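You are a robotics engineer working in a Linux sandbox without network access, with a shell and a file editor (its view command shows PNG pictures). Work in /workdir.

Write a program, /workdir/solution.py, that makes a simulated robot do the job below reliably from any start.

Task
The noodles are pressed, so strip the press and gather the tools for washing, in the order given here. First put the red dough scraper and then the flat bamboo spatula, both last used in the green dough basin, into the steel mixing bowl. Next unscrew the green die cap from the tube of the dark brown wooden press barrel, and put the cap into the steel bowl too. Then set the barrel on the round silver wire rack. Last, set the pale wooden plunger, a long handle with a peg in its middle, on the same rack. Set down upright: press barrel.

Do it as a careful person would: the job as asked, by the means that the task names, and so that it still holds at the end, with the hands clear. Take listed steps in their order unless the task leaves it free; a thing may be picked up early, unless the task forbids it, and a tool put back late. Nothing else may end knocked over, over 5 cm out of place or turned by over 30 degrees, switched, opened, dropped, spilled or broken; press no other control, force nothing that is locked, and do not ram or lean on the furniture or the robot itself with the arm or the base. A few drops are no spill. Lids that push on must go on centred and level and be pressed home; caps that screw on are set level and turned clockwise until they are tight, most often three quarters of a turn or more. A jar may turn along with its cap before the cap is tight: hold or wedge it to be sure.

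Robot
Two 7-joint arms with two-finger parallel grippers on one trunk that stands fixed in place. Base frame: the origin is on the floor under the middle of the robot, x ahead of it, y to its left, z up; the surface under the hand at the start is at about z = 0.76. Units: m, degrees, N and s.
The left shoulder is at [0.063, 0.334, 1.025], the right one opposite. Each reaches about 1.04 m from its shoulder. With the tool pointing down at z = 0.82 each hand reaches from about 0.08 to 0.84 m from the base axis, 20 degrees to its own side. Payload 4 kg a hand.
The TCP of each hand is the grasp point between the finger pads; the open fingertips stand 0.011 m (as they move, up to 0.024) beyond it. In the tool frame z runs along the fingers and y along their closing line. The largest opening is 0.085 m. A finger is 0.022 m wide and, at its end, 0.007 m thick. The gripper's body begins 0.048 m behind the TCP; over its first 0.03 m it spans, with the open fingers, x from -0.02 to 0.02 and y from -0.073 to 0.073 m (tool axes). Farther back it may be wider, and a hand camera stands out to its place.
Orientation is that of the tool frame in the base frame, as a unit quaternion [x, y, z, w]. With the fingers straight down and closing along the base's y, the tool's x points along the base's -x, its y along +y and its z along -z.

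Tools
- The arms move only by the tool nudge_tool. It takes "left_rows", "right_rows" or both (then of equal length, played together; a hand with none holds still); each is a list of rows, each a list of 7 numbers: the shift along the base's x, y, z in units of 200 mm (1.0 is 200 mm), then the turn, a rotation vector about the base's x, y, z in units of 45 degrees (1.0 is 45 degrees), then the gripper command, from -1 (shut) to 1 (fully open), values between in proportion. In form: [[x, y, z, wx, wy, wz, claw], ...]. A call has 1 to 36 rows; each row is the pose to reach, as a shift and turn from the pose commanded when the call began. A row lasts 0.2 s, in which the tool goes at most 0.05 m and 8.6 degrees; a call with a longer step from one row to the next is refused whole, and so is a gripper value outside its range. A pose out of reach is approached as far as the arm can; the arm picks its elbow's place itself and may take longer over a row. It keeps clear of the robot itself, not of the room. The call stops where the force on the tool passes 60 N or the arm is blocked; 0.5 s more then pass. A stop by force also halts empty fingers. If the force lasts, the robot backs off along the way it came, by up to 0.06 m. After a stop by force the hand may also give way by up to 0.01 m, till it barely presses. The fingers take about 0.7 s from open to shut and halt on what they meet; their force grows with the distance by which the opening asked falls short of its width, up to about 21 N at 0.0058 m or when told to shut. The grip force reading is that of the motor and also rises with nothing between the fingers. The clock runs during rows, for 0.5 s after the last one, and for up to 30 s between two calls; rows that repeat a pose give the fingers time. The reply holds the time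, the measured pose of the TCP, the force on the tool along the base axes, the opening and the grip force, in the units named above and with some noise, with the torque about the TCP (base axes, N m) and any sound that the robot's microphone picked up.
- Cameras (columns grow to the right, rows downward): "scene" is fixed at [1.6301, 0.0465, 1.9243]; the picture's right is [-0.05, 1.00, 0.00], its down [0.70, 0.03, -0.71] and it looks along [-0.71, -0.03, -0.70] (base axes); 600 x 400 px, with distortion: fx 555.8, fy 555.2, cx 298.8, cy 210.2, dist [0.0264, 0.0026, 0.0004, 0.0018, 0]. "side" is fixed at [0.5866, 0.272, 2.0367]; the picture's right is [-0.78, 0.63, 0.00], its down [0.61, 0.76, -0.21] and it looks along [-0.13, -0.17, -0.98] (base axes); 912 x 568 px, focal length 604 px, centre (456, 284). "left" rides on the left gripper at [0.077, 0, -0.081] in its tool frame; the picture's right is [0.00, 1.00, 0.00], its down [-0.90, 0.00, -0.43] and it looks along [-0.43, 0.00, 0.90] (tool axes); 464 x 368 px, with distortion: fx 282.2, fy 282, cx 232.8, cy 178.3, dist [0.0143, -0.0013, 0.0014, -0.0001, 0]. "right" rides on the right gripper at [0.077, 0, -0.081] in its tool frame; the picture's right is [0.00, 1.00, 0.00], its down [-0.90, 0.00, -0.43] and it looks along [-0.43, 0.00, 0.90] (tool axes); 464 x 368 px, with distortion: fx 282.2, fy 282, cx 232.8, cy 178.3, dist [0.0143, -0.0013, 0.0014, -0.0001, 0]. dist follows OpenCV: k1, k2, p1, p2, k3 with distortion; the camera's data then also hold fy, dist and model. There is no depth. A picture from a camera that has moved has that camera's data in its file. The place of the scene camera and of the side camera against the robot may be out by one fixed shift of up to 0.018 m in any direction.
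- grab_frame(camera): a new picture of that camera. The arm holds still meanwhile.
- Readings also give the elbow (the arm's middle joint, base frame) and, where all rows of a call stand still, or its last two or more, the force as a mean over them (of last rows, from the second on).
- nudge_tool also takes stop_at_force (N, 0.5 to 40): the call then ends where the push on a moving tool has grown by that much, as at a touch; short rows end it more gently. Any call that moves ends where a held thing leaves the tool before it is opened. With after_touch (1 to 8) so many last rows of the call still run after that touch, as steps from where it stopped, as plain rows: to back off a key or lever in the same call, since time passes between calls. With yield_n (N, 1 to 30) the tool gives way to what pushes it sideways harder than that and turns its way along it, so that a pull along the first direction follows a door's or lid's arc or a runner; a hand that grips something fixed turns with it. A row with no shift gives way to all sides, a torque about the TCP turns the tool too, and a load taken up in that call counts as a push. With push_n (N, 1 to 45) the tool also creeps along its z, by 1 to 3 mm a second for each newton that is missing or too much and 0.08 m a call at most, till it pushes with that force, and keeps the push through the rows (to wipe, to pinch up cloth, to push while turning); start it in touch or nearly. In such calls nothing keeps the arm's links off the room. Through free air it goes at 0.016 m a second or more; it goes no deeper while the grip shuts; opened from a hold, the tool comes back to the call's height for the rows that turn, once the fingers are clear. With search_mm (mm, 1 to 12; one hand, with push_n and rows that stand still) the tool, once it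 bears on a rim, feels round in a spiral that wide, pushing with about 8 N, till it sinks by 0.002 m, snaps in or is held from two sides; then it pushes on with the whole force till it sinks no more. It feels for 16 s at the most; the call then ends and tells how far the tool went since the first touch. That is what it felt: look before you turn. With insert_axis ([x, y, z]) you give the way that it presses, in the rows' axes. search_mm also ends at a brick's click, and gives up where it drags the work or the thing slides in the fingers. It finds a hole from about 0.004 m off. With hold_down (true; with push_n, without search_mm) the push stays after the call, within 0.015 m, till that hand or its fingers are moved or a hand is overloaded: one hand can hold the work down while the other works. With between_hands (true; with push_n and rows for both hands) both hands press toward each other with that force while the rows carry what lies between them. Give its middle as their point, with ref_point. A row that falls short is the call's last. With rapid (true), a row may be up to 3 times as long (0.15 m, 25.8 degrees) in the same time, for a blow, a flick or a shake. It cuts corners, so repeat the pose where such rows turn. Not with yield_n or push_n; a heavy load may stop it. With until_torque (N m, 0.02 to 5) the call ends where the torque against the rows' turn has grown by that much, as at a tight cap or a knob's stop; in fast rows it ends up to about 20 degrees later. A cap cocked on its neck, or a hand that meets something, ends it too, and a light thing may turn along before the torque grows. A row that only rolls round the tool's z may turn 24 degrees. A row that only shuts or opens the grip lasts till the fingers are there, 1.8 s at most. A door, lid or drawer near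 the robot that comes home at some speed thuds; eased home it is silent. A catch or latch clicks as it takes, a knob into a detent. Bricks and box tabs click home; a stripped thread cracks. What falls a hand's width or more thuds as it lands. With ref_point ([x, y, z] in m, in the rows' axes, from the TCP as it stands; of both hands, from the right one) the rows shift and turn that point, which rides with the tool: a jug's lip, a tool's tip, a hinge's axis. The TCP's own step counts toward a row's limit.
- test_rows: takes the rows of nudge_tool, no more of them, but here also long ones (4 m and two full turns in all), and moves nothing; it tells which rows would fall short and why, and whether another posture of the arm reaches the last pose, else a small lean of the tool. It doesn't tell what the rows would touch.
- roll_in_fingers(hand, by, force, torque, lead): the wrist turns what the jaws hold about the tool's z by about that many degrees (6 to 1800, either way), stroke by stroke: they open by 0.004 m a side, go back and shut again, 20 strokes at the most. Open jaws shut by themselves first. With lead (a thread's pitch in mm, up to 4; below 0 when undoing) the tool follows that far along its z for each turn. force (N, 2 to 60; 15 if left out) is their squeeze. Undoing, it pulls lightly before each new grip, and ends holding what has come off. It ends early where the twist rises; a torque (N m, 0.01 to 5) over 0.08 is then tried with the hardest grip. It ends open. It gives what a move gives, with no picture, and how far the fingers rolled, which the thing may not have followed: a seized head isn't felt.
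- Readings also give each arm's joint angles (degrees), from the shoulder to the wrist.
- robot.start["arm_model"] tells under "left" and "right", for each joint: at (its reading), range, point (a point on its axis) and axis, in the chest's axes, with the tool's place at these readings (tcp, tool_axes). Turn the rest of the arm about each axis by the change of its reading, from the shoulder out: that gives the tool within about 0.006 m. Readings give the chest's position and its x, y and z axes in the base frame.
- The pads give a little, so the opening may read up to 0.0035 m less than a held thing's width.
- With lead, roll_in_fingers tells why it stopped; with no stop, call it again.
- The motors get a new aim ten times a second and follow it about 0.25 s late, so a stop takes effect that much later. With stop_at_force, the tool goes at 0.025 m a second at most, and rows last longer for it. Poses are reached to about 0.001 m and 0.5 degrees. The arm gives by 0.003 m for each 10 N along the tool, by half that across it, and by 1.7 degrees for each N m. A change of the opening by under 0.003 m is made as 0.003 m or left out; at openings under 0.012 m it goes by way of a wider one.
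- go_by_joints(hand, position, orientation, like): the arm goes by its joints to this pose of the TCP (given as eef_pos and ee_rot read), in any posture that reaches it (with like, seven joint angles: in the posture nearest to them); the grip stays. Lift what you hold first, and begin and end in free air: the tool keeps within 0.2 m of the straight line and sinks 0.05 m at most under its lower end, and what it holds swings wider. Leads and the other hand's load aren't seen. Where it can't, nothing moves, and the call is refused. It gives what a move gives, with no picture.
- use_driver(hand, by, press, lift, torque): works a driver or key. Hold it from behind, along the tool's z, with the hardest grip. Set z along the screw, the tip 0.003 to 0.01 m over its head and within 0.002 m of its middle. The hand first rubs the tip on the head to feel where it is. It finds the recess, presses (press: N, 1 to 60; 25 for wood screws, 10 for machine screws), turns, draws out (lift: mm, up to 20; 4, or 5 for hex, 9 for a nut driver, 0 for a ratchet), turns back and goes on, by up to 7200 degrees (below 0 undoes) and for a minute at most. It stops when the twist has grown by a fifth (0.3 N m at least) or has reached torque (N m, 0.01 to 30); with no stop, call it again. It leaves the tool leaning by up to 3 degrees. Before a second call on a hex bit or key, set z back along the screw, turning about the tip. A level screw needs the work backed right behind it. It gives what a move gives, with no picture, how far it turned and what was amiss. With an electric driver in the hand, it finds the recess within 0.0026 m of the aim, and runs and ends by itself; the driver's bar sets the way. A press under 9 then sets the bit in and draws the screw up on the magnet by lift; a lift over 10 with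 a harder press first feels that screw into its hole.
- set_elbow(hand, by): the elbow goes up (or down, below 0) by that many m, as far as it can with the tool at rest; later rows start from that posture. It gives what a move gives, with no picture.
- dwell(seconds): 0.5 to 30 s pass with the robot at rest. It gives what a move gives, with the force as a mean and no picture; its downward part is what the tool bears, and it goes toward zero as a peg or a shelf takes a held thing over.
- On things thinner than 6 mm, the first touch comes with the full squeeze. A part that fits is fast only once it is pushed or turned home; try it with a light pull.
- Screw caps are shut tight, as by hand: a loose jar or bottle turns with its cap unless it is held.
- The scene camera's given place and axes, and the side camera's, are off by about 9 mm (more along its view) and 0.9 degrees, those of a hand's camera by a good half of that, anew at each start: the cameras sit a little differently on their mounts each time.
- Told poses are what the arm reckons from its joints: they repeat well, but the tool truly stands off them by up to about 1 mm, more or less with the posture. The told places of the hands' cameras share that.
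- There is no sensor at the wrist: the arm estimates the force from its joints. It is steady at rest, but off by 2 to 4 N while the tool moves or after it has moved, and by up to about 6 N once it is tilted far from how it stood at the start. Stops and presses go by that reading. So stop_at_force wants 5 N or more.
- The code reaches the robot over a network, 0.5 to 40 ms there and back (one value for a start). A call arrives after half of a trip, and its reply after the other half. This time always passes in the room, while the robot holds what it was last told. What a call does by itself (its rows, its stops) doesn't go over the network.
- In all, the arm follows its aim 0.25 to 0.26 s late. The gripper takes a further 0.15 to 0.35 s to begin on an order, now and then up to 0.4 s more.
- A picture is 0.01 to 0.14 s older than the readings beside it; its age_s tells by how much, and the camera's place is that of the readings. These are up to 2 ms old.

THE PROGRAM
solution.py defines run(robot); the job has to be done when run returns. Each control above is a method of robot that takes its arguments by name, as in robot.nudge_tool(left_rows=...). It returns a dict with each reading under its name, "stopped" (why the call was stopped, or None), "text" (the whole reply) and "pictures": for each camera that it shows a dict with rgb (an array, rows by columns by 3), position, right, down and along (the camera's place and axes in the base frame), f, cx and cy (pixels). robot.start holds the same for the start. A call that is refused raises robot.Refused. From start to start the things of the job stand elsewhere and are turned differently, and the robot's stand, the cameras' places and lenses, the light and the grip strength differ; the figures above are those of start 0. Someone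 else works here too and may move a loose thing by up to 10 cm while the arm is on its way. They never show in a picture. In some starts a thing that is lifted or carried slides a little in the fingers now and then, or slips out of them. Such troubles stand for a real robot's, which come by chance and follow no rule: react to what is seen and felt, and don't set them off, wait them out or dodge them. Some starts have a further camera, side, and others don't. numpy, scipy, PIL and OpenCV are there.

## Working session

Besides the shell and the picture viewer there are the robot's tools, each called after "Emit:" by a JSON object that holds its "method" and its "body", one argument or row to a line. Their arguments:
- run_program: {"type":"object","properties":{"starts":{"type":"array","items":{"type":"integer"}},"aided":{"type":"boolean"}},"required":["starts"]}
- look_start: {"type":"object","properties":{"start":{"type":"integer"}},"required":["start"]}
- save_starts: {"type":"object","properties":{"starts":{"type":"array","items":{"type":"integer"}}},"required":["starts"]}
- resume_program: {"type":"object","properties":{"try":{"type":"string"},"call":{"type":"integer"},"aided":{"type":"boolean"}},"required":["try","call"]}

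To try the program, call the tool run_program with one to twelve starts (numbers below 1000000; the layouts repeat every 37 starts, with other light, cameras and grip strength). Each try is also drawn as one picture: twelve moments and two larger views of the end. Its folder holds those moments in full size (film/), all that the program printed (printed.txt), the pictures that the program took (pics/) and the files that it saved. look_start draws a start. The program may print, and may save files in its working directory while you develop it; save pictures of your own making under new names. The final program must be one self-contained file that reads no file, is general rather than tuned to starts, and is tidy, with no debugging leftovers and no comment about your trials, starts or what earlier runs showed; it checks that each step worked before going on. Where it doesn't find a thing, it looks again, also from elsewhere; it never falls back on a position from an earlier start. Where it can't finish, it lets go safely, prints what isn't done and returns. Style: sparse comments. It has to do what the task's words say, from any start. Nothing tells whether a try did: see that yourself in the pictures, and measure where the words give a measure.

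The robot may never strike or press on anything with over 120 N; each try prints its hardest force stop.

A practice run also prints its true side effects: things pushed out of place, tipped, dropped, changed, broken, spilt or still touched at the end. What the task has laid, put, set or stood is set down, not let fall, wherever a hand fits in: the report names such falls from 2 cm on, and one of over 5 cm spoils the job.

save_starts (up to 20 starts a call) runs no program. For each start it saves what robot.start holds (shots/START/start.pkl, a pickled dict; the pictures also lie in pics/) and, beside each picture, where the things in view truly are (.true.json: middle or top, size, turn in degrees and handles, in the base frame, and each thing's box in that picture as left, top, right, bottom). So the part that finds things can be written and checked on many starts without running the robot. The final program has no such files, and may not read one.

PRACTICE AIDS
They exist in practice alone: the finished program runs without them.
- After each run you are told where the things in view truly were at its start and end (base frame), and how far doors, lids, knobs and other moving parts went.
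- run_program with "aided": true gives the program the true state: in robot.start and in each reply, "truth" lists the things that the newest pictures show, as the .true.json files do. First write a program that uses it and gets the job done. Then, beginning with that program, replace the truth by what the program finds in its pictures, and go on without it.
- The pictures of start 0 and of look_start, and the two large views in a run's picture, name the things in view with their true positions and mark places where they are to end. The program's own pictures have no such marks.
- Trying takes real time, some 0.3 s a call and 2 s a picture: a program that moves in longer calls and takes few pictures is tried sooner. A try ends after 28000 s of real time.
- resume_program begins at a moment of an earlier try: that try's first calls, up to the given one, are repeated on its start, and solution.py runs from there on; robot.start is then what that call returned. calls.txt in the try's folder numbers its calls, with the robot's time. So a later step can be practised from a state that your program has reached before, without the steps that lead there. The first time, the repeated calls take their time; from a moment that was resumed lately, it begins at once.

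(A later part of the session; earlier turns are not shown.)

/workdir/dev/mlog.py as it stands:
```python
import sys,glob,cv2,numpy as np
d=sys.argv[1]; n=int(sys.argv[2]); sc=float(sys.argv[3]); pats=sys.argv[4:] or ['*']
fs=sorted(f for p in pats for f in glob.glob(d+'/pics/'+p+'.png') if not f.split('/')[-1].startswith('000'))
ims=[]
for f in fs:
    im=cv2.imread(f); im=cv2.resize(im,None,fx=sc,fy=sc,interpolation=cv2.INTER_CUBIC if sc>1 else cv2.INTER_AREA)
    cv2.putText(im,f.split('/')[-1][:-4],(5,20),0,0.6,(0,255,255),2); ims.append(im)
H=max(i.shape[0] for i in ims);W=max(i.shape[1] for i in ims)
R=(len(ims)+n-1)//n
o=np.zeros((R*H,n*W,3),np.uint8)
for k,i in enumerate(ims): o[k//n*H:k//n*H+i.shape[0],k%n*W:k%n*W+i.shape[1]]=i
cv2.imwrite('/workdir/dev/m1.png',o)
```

```bash
cd /workdir; head -48 runs/009_start0/printed.txt | cut -c1-200
```

```text
[26 50s] survey dough basin at [0.401 0.496 0.911] yaw -96 tilt 0 | err [1 3 0]
[26 50s] survey steel bowl at [0.392 0.151 0.885] yaw -20 tilt 0 | err [2 1 0]
[26 50s] survey rack at [ 0.551 -0.448  0.81 ] yaw 9 tilt 0 | err [1 2 0]
[26 50s] survey barrel at [ 0.487 -0.153  0.76 ] yaw 26 tilt 0 | err [0 1 0] yaw 0
[26 50s] survey plunger at [ 0.935 -0.014  0.76 ] yaw -118 tilt 0 | err [ 0 -1  0] yaw 0
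[30 57s] see scraper q 0.49 at [0.481 0.539 0.844] yaw -143 tilt 131 | err [  1   1 -16] yaw -1
[34 60s] see scraper q 0.49 at [0.481 0.54  0.859] yaw -142 tilt 5 | err [ 1  2 -1] yaw 0
[34 60s]   CHECK FAILED steel bowl q 0.04 diff 84  err [14 85  0]
[38 65s]   check scraper q 0.57 diff 0  err [ 1  2 -1] yaw -0
[41 71s]   shut left z 0.8726 slant 0 w 0.0216 [-25  31   2  98  -1  50 -11]
[47 83s]   touch z 0.7916 goal 0.7999 F [-0.9  0.  -0.7] w 0.0216
[48 84s] ~ moved scraper [0.374, 0.151, 0.78] 88.0 -> [0.374, 0.158, 0.773] 89.0 32
[54 91s] see scraper q 0.58 at [0.377 0.158 0.768] yaw 87 tilt 33 | err [ 3  0 -5] yaw -2 tilt 32
[58 97s] see spatula q 0.26 at [0.306 0.446 0.833] yaw 95 tilt 31 | err [ -1 -15 -22] yaw -4 tilt 7
[62 101s] see spatula q 0.36 at [0.31  0.455 0.837] yaw -82 tilt 160 | err [  3  -6 -18] yaw -1 tilt 7
[62 101s]   CHECK FAILED steel bowl q 0.10 diff 2  err [2 0 0]
[66 106s]   CHECK FAILED spatula q 0.37 diff 29  err [  4 -35 -18] yaw 0 tilt 7
Trying again: the spatula has moved
[72 113s] see spatula q 0.37 at [0.312 0.441 0.831] yaw -82 tilt 157 | err [  5 -20 -24] yaw -1 tilt 7
[72 113s]   CHECK FAILED steel bowl q 0.13 diff 1  err [3 1 0]
[76 119s]   CHECK FAILED spatula q 0.21 diff 68  err [ 10 -88 -24] yaw -3 tilt 7
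Trying again: the spatula has moved
[82 126s] see spatula q 0.37 at [0.308 0.464 0.819] yaw -82 tilt 146 | err [  1   3 -36] yaw -1 tilt 7
[86 129s] see spatula q 0.33 at [0.309 0.456 0.852] yaw -82 tilt 12 | err [ 2 -5 -3] yaw -1 tilt 7
[86 129s]   CHECK FAILED steel bowl q 0.07 diff 2  err [2 0 0]
[90 134s]   CHECK FAILED spatula q 0.36 diff 9  err [  1 -14  -3] yaw -1 tilt 7
Trying again: the spatula has moved
[96 140s] see spatula q 0.32 at [0.31  0.454 0.861] yaw -81 tilt 18 | err [ 3 -7  6] yaw -0 tilt 7
[96 140s]   CHECK FAILED steel bowl q 0.10 diff 2  err [2 0 0]
[100 146s]   CHECK FAILED spatula q 0.32 diff 14  err [  2 -21   6] yaw -0 tilt 7
Trying again: the spatula has moved
[106 152s] see spatula q 0.34 at [0.311 0.441 0.827] yaw -80 tilt 156 | err [  4 -20 -28] yaw 1 tilt 7
[106 152s]   CHECK FAILED steel bowl q 0.11 diff 2  err [2 1 0]
[110 159s]   CHECK FAILED spatula q 0.38 diff 13  err [  5 -33 -28] yaw 0 tilt 7
Trying again: the spatula has moved
[116 167s] see spatula q 0.36 at [0.311 0.442 0.825] yaw -81 tilt 162 | err [  4 -19 -30] yaw 0 tilt 7
[116 167s]   CHECK FAILED steel bowl q 0.13 diff 2  err [2 1 0]
Trying again: there is no way to grip the spatula
[120 171s] see spatula q 0.34 at [0.308 0.462 0.852] yaw -81 tilt 19 | err [ 1  1 -3] yaw -0 tilt 7
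[120 171s]   CHECK FAILED steel bowl q 0.11 diff 2  err [2 1 0]
[124 176s]   CHECK FAILED spatula q 0.34 diff 14  err [-2  2 -3] yaw 0 tilt 7
Trying again: the spatula has moved
[130 182s] see spatula q 0.35 at [0.308 0.46  0.855] yaw -82 tilt 30 | err [ 1 -1  0] yaw -1 tilt 7
[130 182s]   CHECK FAILED steel bowl q 0.08 diff 2  err [2 1 0]
Trying again: there is no way to grip the spatula
[134 187s] see spatula q 0.33 at [0.309 0.456 0.852] yaw -82 tilt 16 | err [ 2 -5 -3] yaw -1 tilt 7
[134 187s]   CHECK FAILED steel bowl q 0.08 diff 2  err [2 1 0]
[138 192s]   CHECK FAILED spatula q 0.34 diff 29  err [-3 10 -3] yaw 0 tilt 7
```

View /workdir/runs/009_start0/film.png

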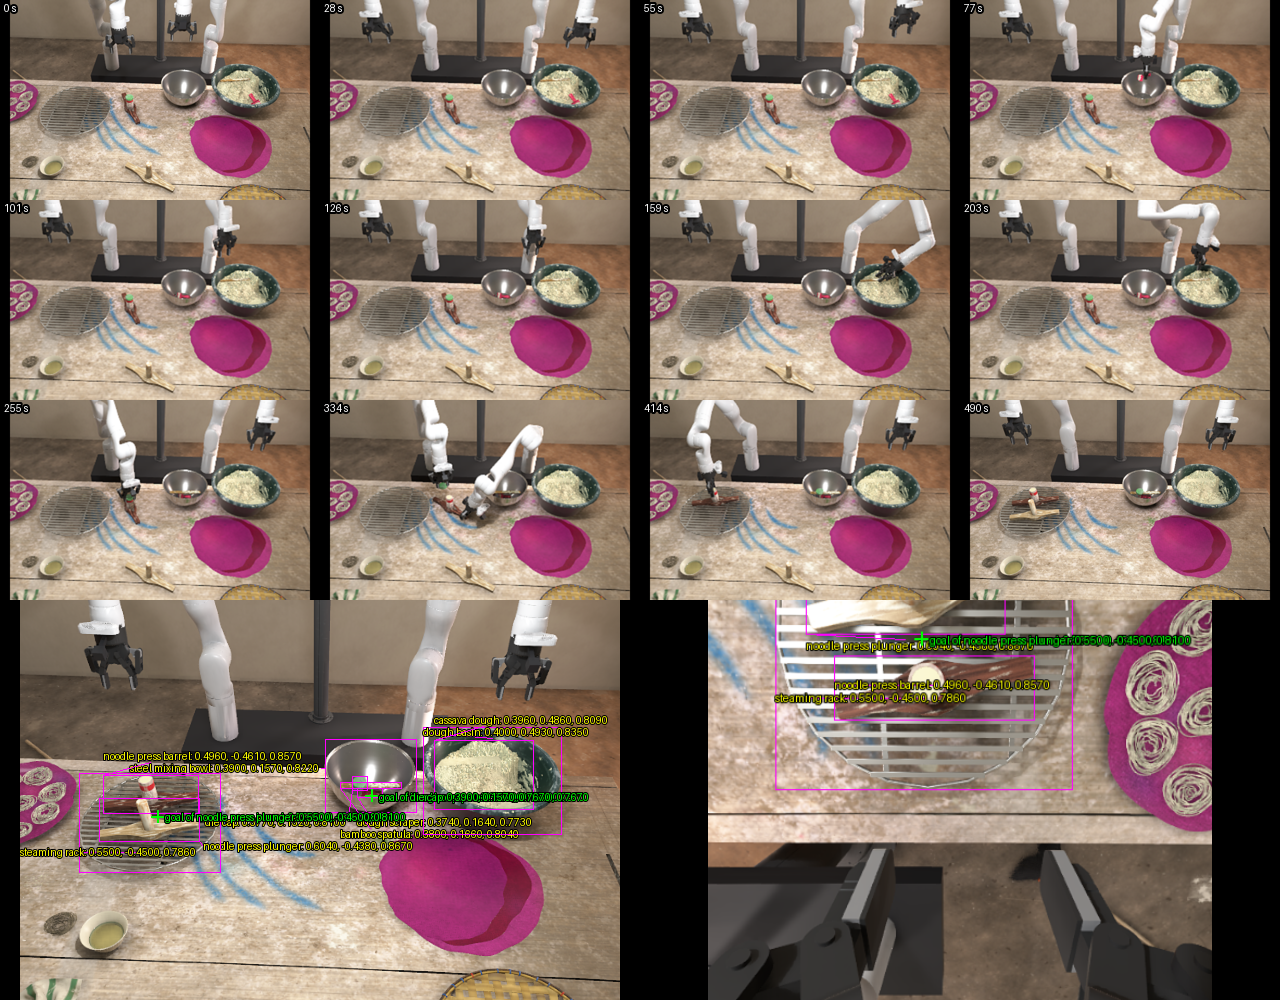

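```bash
cd /workdir; sed -n 49,72p runs/009_start0/printed.txt | cut -c1-200; python dev/mlog.py runs/009_start0 6 0.6 '0[0-6]*' '1[4-9]*' '2[0-2]*'
```

```text
Trying again: the spatula has moved
[144 199s] see spatula q 0.32 at [0.308 0.455 0.853] yaw -82 tilt 8 | err [ 1 -6 -2] yaw -1 tilt 7
[144 199s]   CHECK FAILED steel bowl q 0.07 diff 3  err [1 1 0]
[148 204s]   check spatula q 0.34 diff 7  err [  0 -13  -2] yaw -1 tilt 7
[150 208s]   touch z 0.8735 goal 0.8687 F [-1.7  0.3  1.1] w 0.0403
[152 210s]   shut left z 0.8758 slant 0 w 0.0209 [-150  -54  -77  130  -55   76    1]
[158 220s] ~ moved scraper [0.374, 0.158, 0.773] 89.0 -> [0.374, 0.163, 0.773] 90.0 32
[158 220s] ~ moved bowl [0.39, 0.15, 0.822] -90.0 -> [0.39, 0.156, 0.822] -89.0 0
[162 225s]   touch z 0.8231 goal 0.8059 F [-1.6 -0.6 -1.1] w 0.0199
[169 234s] see spatula q 0.38 at [0.379 0.166 0.801] yaw -92 tilt 158 | err [ 3  2 -4] yaw 0 tilt 13
[174 243s] see barrel q 0.51 at [ 0.488 -0.153  0.76 ] yaw -154 tilt 0 | err [1 1 0] yaw -0
[178 249s]   check barrel q 0.42 diff 0  err [1 0 0] yaw -0
[181 255s]   shut right z 0.8502 slant 0 w 0.0437 [ 10  35 -18  99  14  48  -9]
[185 260s]   touch z 0.8500 goal 0.8502 F [-1.1 -1.4  2.1] w 0.0437
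[192 267s] see barrel q 0.58 at [ 0.488 -0.155  0.76 ] yaw 55 tilt 0 | err [ 1 -1  0] yaw -1
[198 278s]   check barrel q 0.63 diff 2  err [2 1 0] yaw -0
[200 283s]   shut left z 0.7892 slant 25 w 0.0293 [ 12  65 -34  59   6  63 -87]
[206 317s] ~ moved cap [0.487, -0.154, 0.851] -124.0 -> [0.487, -0.155, 0.86] -95.0 0
[221 350s]   touch z 0.8279 goal 0.7890 F [-1.8 -2.2  1.3] w 0.0437
[228 357s] see die cap q 0.73 at [0.377 0.132 0.808] yaw -151 tilt 7 | err [ 0  0 -2] tilt 9
[230 362s] see rack q 0.45 at [ 0.552 -0.45   0.81 ] yaw 92 tilt 0 | err [2 0 0]
[234 368s] see barrel q 0.59 at [ 0.486 -0.156  0.76 ] yaw 56 tilt 0 | err [-1 -1  0] yaw -0
[238 373s]   check barrel q 0.47 diff 1  err [0 1 0] yaw -0
[241 379s]   shut right z 0.8508 slant 0 w 0.0379 [ 14  35 -13  99  10  48  25]
```

View /workdir/dev/m1.png

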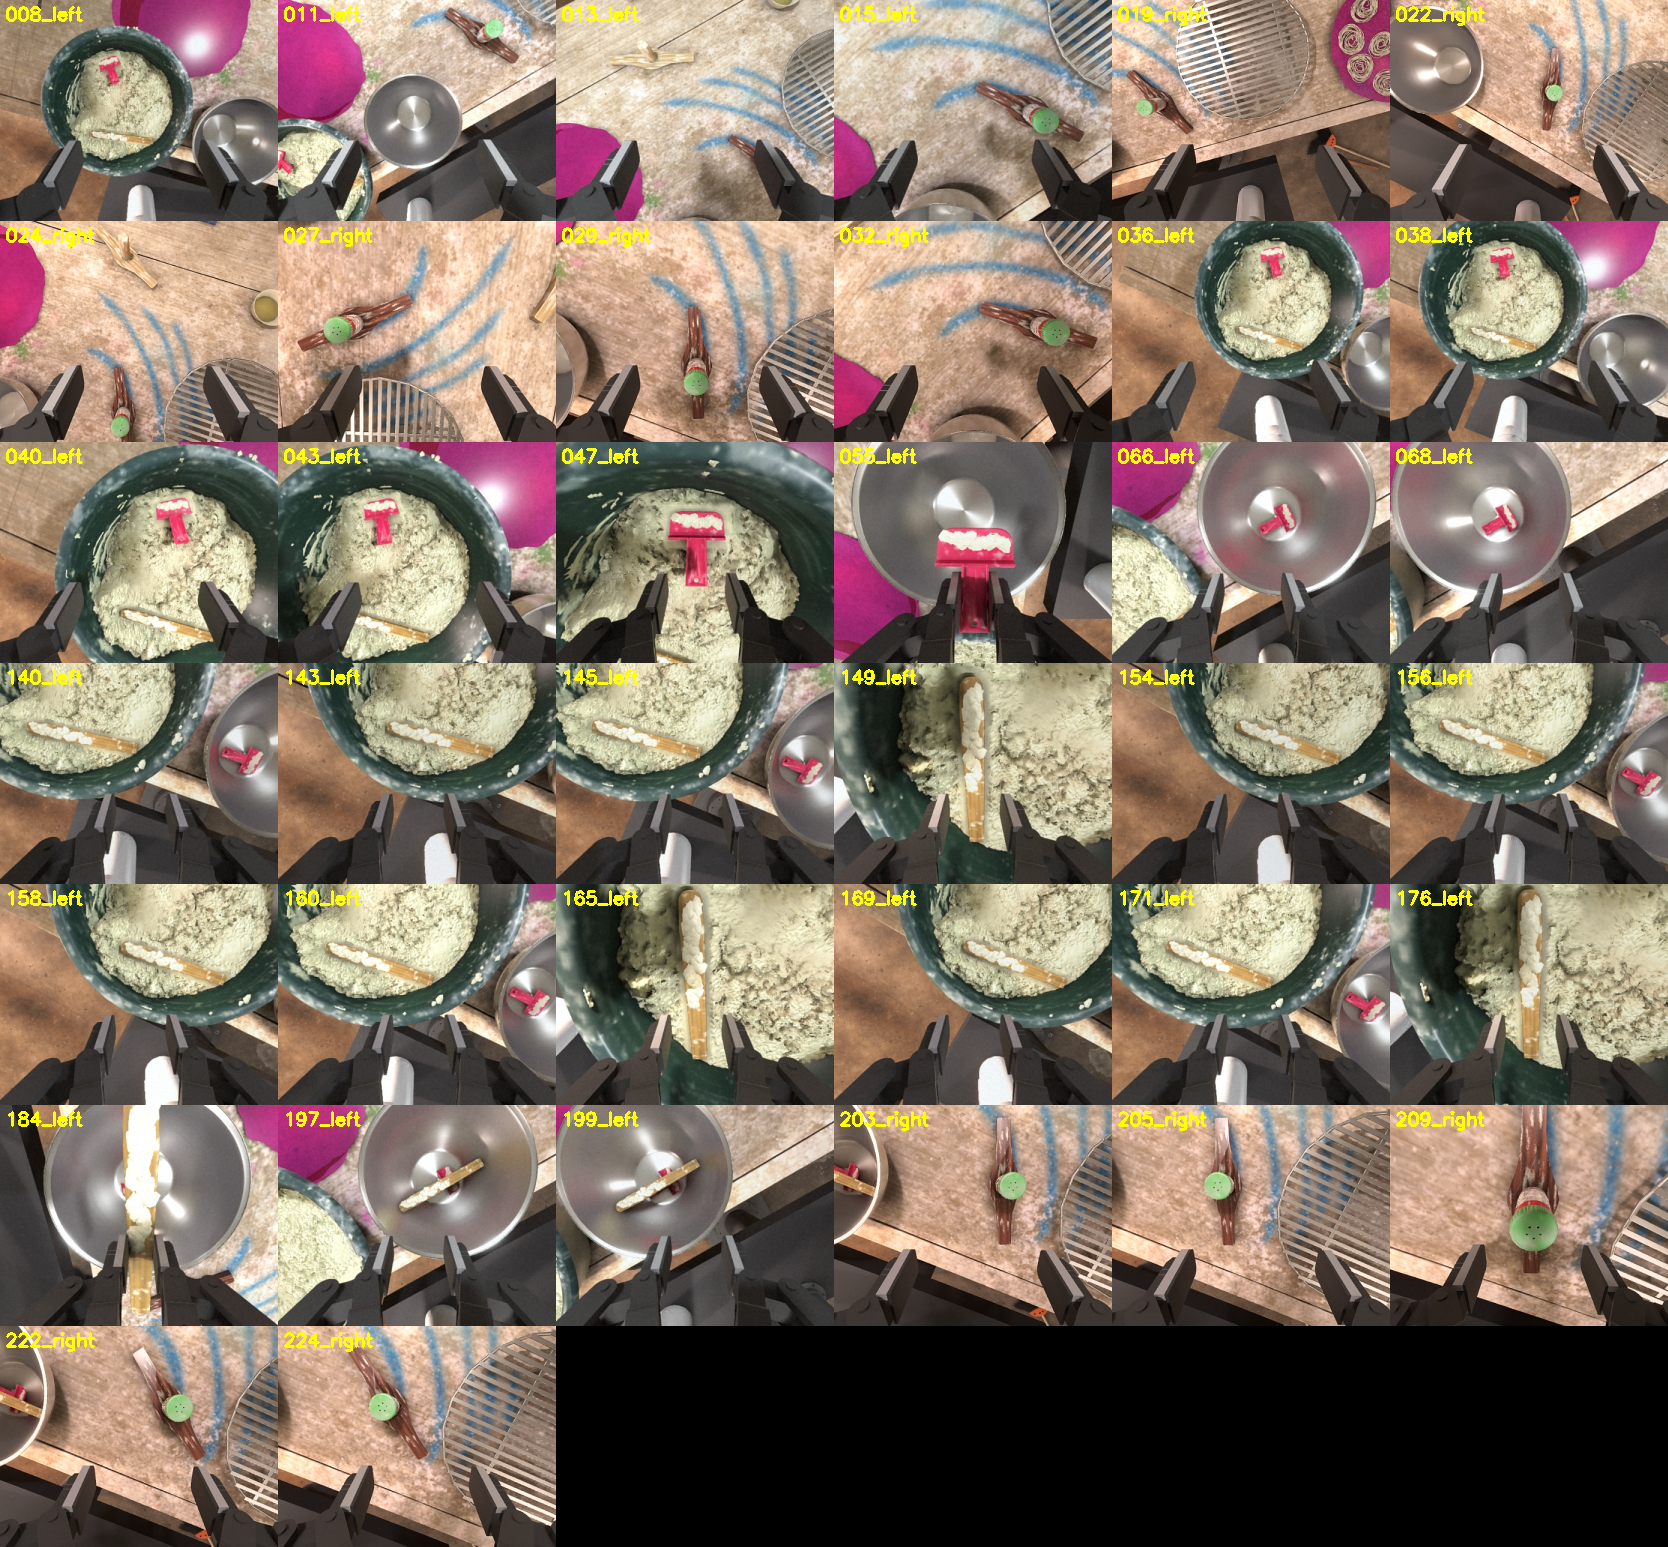

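```bash
cd /workdir; wc -l src/*.py; cat src/a_head.py src/b_see.py
```

```text
  111 src/a_head.py
  312 src/b_see.py
  202 src/c_arm.py
  478 src/d_job.py
 1103 total
"""Strip a noodle press and gather its tools for washing.

Things are found by fitting simple solids to the hand cameras' pictures. The left hand clears the
basin and steadies the barrel; the right hand unscrews the cap and fills the rack.
"""
import contextlib
import functools
import itertools
import math
from dataclasses import dataclass
from typing import NamedTuple

import cv2
import numpy as np
from scipy.optimize import least_squares
from scipy.spatial import ConvexHull, cKDTree
from scipy.spatial.transform import Rotation

TABLE = 0.76
BOWL_FLOOR, BOWL_RIM, BOWL_RADIUS = 0.767, 0.885, 0.13
BASIN_RIM, BASIN_RADIUS = 0.911, 0.188
RACK_TOP, RACK_RADIUS = 0.81, 0.19
UP = np.array([0.0, 0.0, 1.0])


class Trouble(Exception):
    """The job cannot go on."""


class Setback(Trouble):
    """A step went wrong in a way that a fresh look and another attempt may mend."""


class FellShort(Setback):
    """The arm did not get to where it was sent."""


class Pose(NamedTuple):
    p: np.ndarray
    R: np.ndarray

    def at(self, local):
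        return self.p + np.asarray(local, float) @ self.R.T

    def times(self, other):
        return Pose(self.at(other.p), self.R @ other.R)

    def inverse(self):
        return Pose(-self.p @ self.R, self.R.T)

    def shifted(self, by):
        return Pose(self.p + by, self.R)

    def at_height(self, z):
        return Pose(level(self.p, z), self.R)

    @property
    def yaw(self):
        return bearing(self.R[:, 0])

    @property
    def tilt(self):
        return angle_between(self.R[:, 2], UP)


def turn(rotvec):
    return Rotation.from_rotvec(rotvec).as_matrix()


def rz(degrees):
    return turn([0, 0, math.radians(degrees)])


def ry(degrees):
    return turn([0, math.radians(degrees), 0])


def tool(yaw, lean=0.0):
    """Fingers down with the camera behind the heading yaw; a lean above 0 raises the camera."""
    return rz(yaw) @ ry(lean) @ np.diag([-1.0, 1.0, -1.0])


def heading(yaw):
    return rz(yaw)[:, 0]


def bearing(v):
    return math.degrees(math.atan2(v[1], v[0]))


def wrap(degrees):
    return (degrees + 180) % 360 - 180


def angle_between(a, b):
    return math.degrees(math.atan2(np.linalg.norm(np.cross(a, b)), a @ b))


def apart(a, b):
    """Level distance between points."""
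    return np.linalg.norm((np.asarray(a) - b)[..., :2], axis=-1)


def level(p, z):
    return np.array([p[0], p[1], z])


def fingertip(width):
    """How far the fingertips stand beyond the TCP at this opening."""
    sine = width / 0.114 - 0.1045
    return 0.011 + 0.057 * (math.sqrt(1 - sine * sine) - 0.766)


# Seeing

# Middle and spread of (log brightness, log red/green, log green/blue), measured against the table.
COLOURS = {
    'red': ((-0.5, 1.25, -0.45), (0.7, 0.5, 0.35)),
    'green': ((-0.1, -0.42, 0.18), (0.7, 0.15, 0.16)),
    'basin': ((-0.9, -0.33, -0.02), (0.7, 0.15, 0.15)),
    'bamboo': ((-0.2, 0.12, 0.38), (0.5, 0.13, 0.2)),
    'dark': ((-0.65, 0.27, 0.05), (0.5, 0.17, 0.15)),
    'wood': ((-0.1, 0.04, 0.14), (0.7, 0.12, 0.15)),
    'steel': ((-0.3, -0.08, -0.08), (0.7, 0.08, 0.09)),
}


class View:
    """A hand camera's picture without distortion, with the fingers masked out."""

    def __init__(self, picture, hand_pose, width):
        self.K = np.array([[picture['f'], 0, picture['cx']],
                           [0, picture.get('fy', picture['f']), picture['cy']], [0, 0, 1]])
        distortion = np.array(picture.get('dist', np.zeros(5)), float)
        self.rgb = cv2.undistort(np.ascontiguousarray(picture['rgb']), self.K, distortion)
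        axes = np.array([picture['right'], picture['down'], picture['along']]).T
        self.told = Pose(np.array(picture['position'], float), Rotation.from_matrix(axes).as_matrix())
        self.adjust(np.zeros(6), None)
        self.clear = np.zeros(self.rgb.shape[:2], np.uint8)
        self.clear[4:-4, 4:-4] = 1
        end, inner = fingertip(width) + 0.002, width / 2 - 0.002
        section = [(0.013, inner, end), (0.013, inner + 0.012, end), (0.02, inner, -0.04), (0.02, 0.08, -0.04)]
        for side in (1, -1):
            finger = hand_pose.at([(s * x, side * y, z) for x, y, z in section for s in (1, -1)])
            cv2.fillConvexPoly(self.clear, cv2.convexHull(self.pixels(finger).astype(np.int32)), 0)

    def adjust(self, mount, table_colour):
        """Apply the camera's mounting error (turn, shift) and its rendering of the table's colour."""
        self.eye, self.axes = self.told.at(mount[3:]), self.told.R @ turn(mount[:3])
        self.table_colour = table_colour
        self.maps = {}

    def pixels(self, points):
        seen = (points - self.eye) @ self.axes @ self.K.T
        return seen[..., :2] / np.maximum(seen[..., 2:], 1e-3)

    def on_table(self, pixels):
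        rays = np.c_[pixels, np.ones(len(pixels))] @ (self.axes @ np.linalg.inv(self.K)).T
        return self.eye + rays * (TABLE - self.eye[2]) / np.minimum(rays[:, 2:], -1e-3)

    def map(self, kind, blur=0, surround=0):
        """Per-pixel evidence for a colour or for edges: smoothed, and less that of the surround (pixels)."""
        key = kind, blur, surround
        if key not in self.maps:
            if surround:
                around = np.maximum(cv2.blur(self.map(kind), (surround, surround)), 0)
                self.maps[key] = self.map(kind, blur) - 0.8 * around * self.clear
            elif blur:
                self.maps[key] = cv2.GaussianBlur(self.map(kind), (0, 0), blur)
            else:
                maker = {'tones': self.tones, 'edges': self.edges, 'pale': self.pale}.get(kind)
                self.maps[key] = np.float32(maker() if maker else self.colour(kind))
        return self.maps[key]

    def tones(self):
        smooth = cv2.GaussianBlur(np.float32(self.rgb), (0, 0), 0.8)
        r, g, b = cv2.split(np.log((smooth + 4) / (self.table_colour + 4)))
        return cv2.merge([(r + g + b) / 3, r - g, g - b])

    def colour(self, name):
        middle, spread = np.float32(COLOURS[name])
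        distance = np.linalg.norm((self.map('tones') - middle) / spread, axis=2)
        return np.clip(2 * (1.4 - distance), -0.6, 1) * self.clear

    def pale(self):
        """Pale wood differs from the table only by being yellower than what lies around it."""
        yellow = self.map('tones')[..., 2]
        span = 2 * int(self.K[0, 0] * 0.08 / (self.eye[2] - TABLE + 0.1)) + 1
        around = (cv2.medianBlur(np.uint8(np.clip(yellow * 200 + 128, 0, 255)), span) - 128.0) / 200
        return np.clip((yellow - around) / 0.04 - 1, -0.6, self.map('wood')) * self.clear

    def edges(self):
        """Local edge strength as a vector at twice the gradient's angle."""
        tones = self.map('tones') * np.float32([1, 2, 2])
        gx, gy = (cv2.Sobel(tones, cv2.CV_32F, *d, scale=1 / 8) for d in ((1, 0), (0, 1)))
        field = np.dstack([(gx * gx - gy * gy).sum(2), (2 * gx * gy).sum(2)])
        energy = np.linalg.norm(field, axis=2) + 1e-9
        around = cv2.GaussianBlur(energy, (0, 0), 4) + 0.03 ** 2
        return field * (0.6 * self.clear / np.sqrt(energy * around))[..., None]


def mounting_error(views):
    """The turn and shift of a hand camera that make its views of the table's grain agree."""
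    sift = cv2.SIFT_create(1500, contrastThreshold=0.01)
    features = []
    for view in views:
        keys, descriptors = sift.detectAndCompute(cv2.cvtColor(view.rgb, cv2.COLOR_RGB2GRAY), view.clear)
        if len(keys) > 1:
            features.append((view, np.array([key.pt for key in keys]) - 0.25, descriptors))
    pairs = []
    for (first, a, a_looks), (second, b, b_looks) in itertools.combinations(features, 2):
        matches = cv2.BFMatcher().knnMatch(a_looks, b_looks, k=2)
        i, j = np.array([(m.queryIdx, m.trainIdx) for m, rival in matches
                         if m.distance < 0.85 * rival.distance], int).reshape(-1, 2).T
        near = apart(first.on_table(a[i]), second.on_table(b[j])) < 0.04
        pairs.append((first, a[i][near], second, b[j][near]))

    def gaps(mount):
        for view in views:
            view.adjust(mount, None)
        found = [(first.on_table(a) - second.on_table(b))[:, :2].ravel() for first, a, second, b in pairs]
        return np.concatenate(found + [mount * np.repeat([0.1, 0.2], 3)])

    mount = np.zeros(6)
    for scale in (0.008, 0.003, 0.001):
        mount = least_squares(gaps, mount, loss='cauchy', f_scale=scale, x_scale=0.01).x
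    if np.sum(np.abs(gaps(mount)) < 0.001) < 100:
        raise Trouble('a hand camera sees too little of the table to be aligned')
    return mount


def half_octave(x):
    return 2 ** (round(2 * math.log2(x)) / 2)


class Shape:
    """A thing as convex parts (corners, colour), sampled on its faces and along its edges."""

    def __init__(self, *parts):
        rng = np.random.default_rng(0)
        hulls = [ConvexHull(corners) for corners, _ in parts]
        self.corners = np.vstack([corners for corners, _ in parts])
        self.size = float(np.ptp(self.corners, axis=0).max())
        self.girth = ConvexHull(self.corners[:, :2]).area
        self.surround = 1.5 * float(np.ptp(self.corners[:, 1])) + 0.02

        def exposed(points, own):
            depths = [(points @ h.equations[:, :3].T + h.equations[:, 3]).max(1) for h in hulls if h is not own]
            return np.all(np.reshape(depths, (-1, len(points))) > 1e-4, axis=0)

        self.faces, edges = [], []
        for hull, (_, colour) in zip(hulls, parts):
            triangles, normals = hull.points[hull.simplices], hull.equations[:, :3]
            if colour:
                sides = triangles[:, 1:] - triangles[:, :1]
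                areas = np.cumsum(np.linalg.norm(np.cross(sides[:, 0], sides[:, 1]), axis=1))
                count = round(500 * hull.area / sum(h.area for h, part in zip(hulls, parts) if part[1]))
                which = rng.permutation(np.searchsorted(areas, (np.arange(count) + 0.5) / count * areas[-1]))
                points = np.einsum('nk,nkj->nj', rng.dirichlet([1, 1, 1], count), triangles[which])
                keep = exposed(points, hull)
                self.faces.append((colour, np.float32(points[keep]), np.float32(normals[which][keep])))
            for (i, k), j in np.ndenumerate(hull.neighbors):
                if j > i and normals[i] @ normals[j] < 0.9999:
                    a, b = np.delete(triangles[i], k, axis=0)
                    count = math.ceil(30 * np.linalg.norm(b - a) / self.size)
                    points = a + np.outer((np.arange(count) + 0.5) / count, b - a)
                    edges += [(p, (b - a) / count, normals[i], normals[j]) for p in points[exposed(points, hull)]]
        self.edges = np.float32(rng.permutation(edges)).transpose(1, 0, 2)
        self.top_area = sum(np.maximum(normals[:, 2], 0).sum() for _, _, normals in self.faces)
        self.points = np.vstack([self.edges[0]] + [points for _, points, _ in self.faces])

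    def score(self, view, p, R, blur, stride):
        """How well each pose explains the picture, by colour and outline: 0 for none, about 1 at best."""
        camera = view.axes @ view.K.T
        M = np.float32(R.transpose(0, 2, 1) @ camera)
        offset = np.float32((p - view.eye) @ camera)[:, None]
        eye = np.float32(np.einsum('ni,nij->nj', view.eye - p, R))
        distance = np.linalg.norm(eye, axis=1)[:, None]
        scale = view.K[0, 0] / np.median(distance)
        blur, surround = half_octave(max(0.7, blur * scale)), int(half_octave(self.surround * scale)) | 1

        def project(points):
            seen = points @ M + offset
            depth = np.maximum(seen[..., 2], 0.02)
            return seen[..., 0] / depth, seen[..., 1] / depth, depth

        def facing(points, normals):
            return (eye @ normals.T - (points * normals).sum(1)) / distance

        faces = 0
        for colour, points, normals in self.faces:
            u, v, _ = project(points[::stride])
            weight = np.maximum(facing(points[::stride], normals[::stride]), 0)
            faces += (weight * cv2.remap(view.map(colour, blur, surround), u, v, cv2.INTER_LINEAR)).sum(1)
        points, along, first, second = self.edges[:, ::stride]
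        u, v, depth = project(points)
        du, dv, _ = project(points + along)
        du, dv = du - u, dv - v
        weight = depth / (np.hypot(du, dv) + 1e-6) * (facing(points, first) * facing(points, second) < 0)
        field = cv2.remap(view.map('edges', blur), u, v, cv2.INTER_LINEAR)
        outline = (weight * (field[..., 0] * (dv * dv - du * du) - field[..., 1] * 2 * du * dv)).sum(1)
        outline *= max(1, blur / 1.5) ** 0.5 / view.K[0, 0]
        return stride * (faces / self.top_area + outline / self.girth) / 2

    def fit(self, views, p, R, freedom, step):
        """Refine the best of the seed poses, coarse to fine; returns a pose and its score."""
        rng = np.random.default_rng(0)

        def rate(p, R, stride):
            return np.concatenate([sum(self.score(view, p[i:i + 2000], R[i:i + 2000], step / 2, stride)
                                       for view in views) for i in range(0, len(p), 2000)]) / len(views)

        scores = rate(p, R, 4)
        order = np.argsort(-scores)[:4000]
        cells = np.c_[p[order] / (4 * step), R[order, :, 0], R[order, :, 2]].round()
        distinct = order[np.unique(cells, axis=0, return_index=True)[1]]
        p, R, scores = p[distinct], R[distinct], scores[distinct]
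        lever = np.multiply(freedom, [1, 1, 1, 4 / self.size, 4 / self.size, 2.5 / self.size])
        for kept in (120, 70, 40, 30, 20, 12, 8, 6, 4, 3, 2, 2, 1, 1, 1, 1):
            best = np.argsort(-scores)[:kept]
            count = min(200, 1000 // len(best))
            noise = rng.normal(size=(len(best), count, 6)) * lever * step * 0.6
            noise *= rng.random(noise.shape) < 0.7
            noise[:, 0] = 0
            p = (p[best, None] + noise[..., :3]).reshape(-1, 3)
            R = turn(noise[..., 3:].reshape(-1, 3)) @ np.repeat(R[best], count, axis=0)
            scores = rate(p, R, 2 if kept > 10 else 1)
            best = scores.reshape(-1, count).argmax(1) + count * np.arange(len(best))
            p, R, scores, step = p[best], R[best], scores[best], max(0.78 * step, 0.0005)
        return Pose(p[0], R[0]), float(scores[0])

    def seeds(self, centre, reach):
        step = min(0.012, self.size / 8)
        count = int(np.clip(12 * (2 * reach / step) ** 2, 8000, 60000))
        rng = np.random.default_rng(0)
        p = centre + rng.uniform(-reach, reach, (count, 3)) * [1, 1, 0]
        return p, turn(np.outer(rng.uniform(0, 2 * math.pi, count), UP)), step

    def slide(self, views, pose, reach):
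        """Search within reach of a pose, keeping its height and tilt."""
        p, R, step = self.seeds(pose.p, reach)
        p[0], R[0] = pose.p, np.eye(3)
        return self.fit(views, p, R @ pose.R, (1, 1, 0, 0, 0, 1), step)

    def tumble(self, views, spot, reach):
        """Search within reach of a spot, at any height and any way up."""
        p, R, step = self.seeds(spot, reach)
        rng = np.random.default_rng(1)
        p[:, 2] = rng.uniform(TABLE, BASIN_RIM, len(p))
        R[::2] = Rotation.from_quat(rng.normal(size=(len(R[::2]), 4))).as_matrix()
        return self.fit(views, p, R, (1, 1, 1, 1, 1, 1), step)

    def difference(self, a, b):
        """By how much the thing's outline differs between two poses."""
        directions = np.array([d / np.linalg.norm(d) for d in itertools.product((-1, 0, 1), repeat=3) if any(d)])
        first, second = ((pose.at(self.corners) @ directions.T).max(0) for pose in (a, b))
        return np.abs(first - second).max()


# The things

def prism(outline, bottom, top):
    return np.array([(x, s * y, z) for x, y in outline for s in (1, -1) for z in (bottom, top)])


def drum(radius, bottom, top, corners=9):
    angles = np.linspace(0, math.pi, corners)
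    return prism(radius * np.c_[np.cos(angles), np.sin(angles)], bottom, top)


def wing(colour):
    bar, belly = [(0.13, 0.0125), (0.05, 0.016)], [(0.054, 0.016), (0.018, 0.031), (0.001, 0.035)]
    return [(prism(half + [(-x, y) for x, y in half], 0, 0.018), colour) for half in (bar, belly)]


def revolved(*profile):
    """Points on the surface that a (radius, height) profile sweeps about the vertical."""
    rings = np.vstack([np.linspace(a, b, int(math.dist(a, b) / 0.007) + 2) for a, b in zip(profile, profile[1:])])
    return np.array([level(r * heading(yaw), z) for r, z in rings for yaw in np.arange(0, 360, 0.4 / max(r, 0.01))])


@dataclass(eq=False)
class Thing:
    name: str
    hand: str
    shape: Shape
    least: float            # lowest score that counts as seen
    levels: tuple = ()      # heights at which it stands upright
    shell: np.ndarray = None
    hold: tuple = None      # the point to grip, with the fingertips bite beyond it
    bite: float = 0.0
    opening: float = 0.0
    widths: tuple = ()      # range of the opening while it is held
    round: bool = False


BASIN = Thing('dough basin', 'left',
              Shape((drum(BASIN_RADIUS, -0.002, 0, 25), 'basin'), (drum(0.172, -0.006, -0.005, 25), None)),
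              0.12, (BASIN_RIM,), revolved((0.12, -0.15), (0.148, -0.06), (0.172, -0.006), (BASIN_RADIUS, 0)))
BOWL = Thing('steel bowl', 'left',
             Shape((drum(BOWL_RADIUS, -0.002, 0, 25), 'steel'), (drum(0.124, -0.005, -0.004, 25), None)),
             0.2, (BOWL_RIM,), revolved((0.057, -0.118), (0.093, -0.08), (0.114, -0.04), (BOWL_RADIUS, 0)))
RACK = Thing('rack', 'right', Shape((drum(RACK_RADIUS, -0.004, 0, 25), 'steel')),
             0.2, (RACK_TOP,), revolved((0, 0), (RACK_RADIUS, 0), (RACK_RADIUS, -0.05)))
SCRAPER = Thing('scraper', 'left',
                Shape((prism([(-0.036, 0.023), (-0.032, 0.027), (-0.012, 0.029)], -0.016, -0.013), 'red'),
                      (prism([(-0.012, 0.03), (-0.009, 0.03)], -0.016, -0.005), 'red'),
                      (np.vstack([prism([(-0.009, 0.0095)], -0.014, -0.008),
                                  prism([(0.035, 0.011)], 0.008, 0.014)]), 'red')),
                0.3, hold=(0.009, 0, -0.002), bite=0.009, opening=0.045, widths=(0.004, 0.036))
SPATULA = Thing('spatula', 'left',
                Shape((prism([(-0.091, 0.009), (0.06, 0.0108), (0.085, 0.009), (0.091, 0.003)],
                             -0.0025, 0.0025), 'bamboo')),
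                0.22, hold=(0, 0, 0), bite=0.008, opening=0.04, widths=(0.003, 0.03))
CAP = Thing('die cap', 'right', Shape((drum(0.022, -0.006, 0.006), 'green')),
            0.35, hold=(0, 0, 0), bite=0.005, opening=0.058, widths=(0.008, 0.05), round=True)
BARREL = Thing('barrel', 'right',
               Shape(*wing('dark'), (drum(0.019, 0.018, 0.066), 'steel'), (drum(0.019, 0.066, 0.085), 'red'),
                     (drum(0.018, 0.085, 0.094), None), (drum(0.022, 0.0955, 0.097), None)),
               0.2, (TABLE, RACK_TOP), hold=(0, 0, 0.08), bite=0.013, opening=0.07, widths=(0.03, 0.05), round=True)
PLUNGER = Thing('plunger', 'right', Shape(*wing('pale'), (drum(0.014, 0.018, 0.114), 'pale')),
                0.25, (TABLE, RACK_TOP), hold=(0, 0, 0.095), bite=0.013, opening=0.06, widths=(0.02, 0.036),
                round=True)
```

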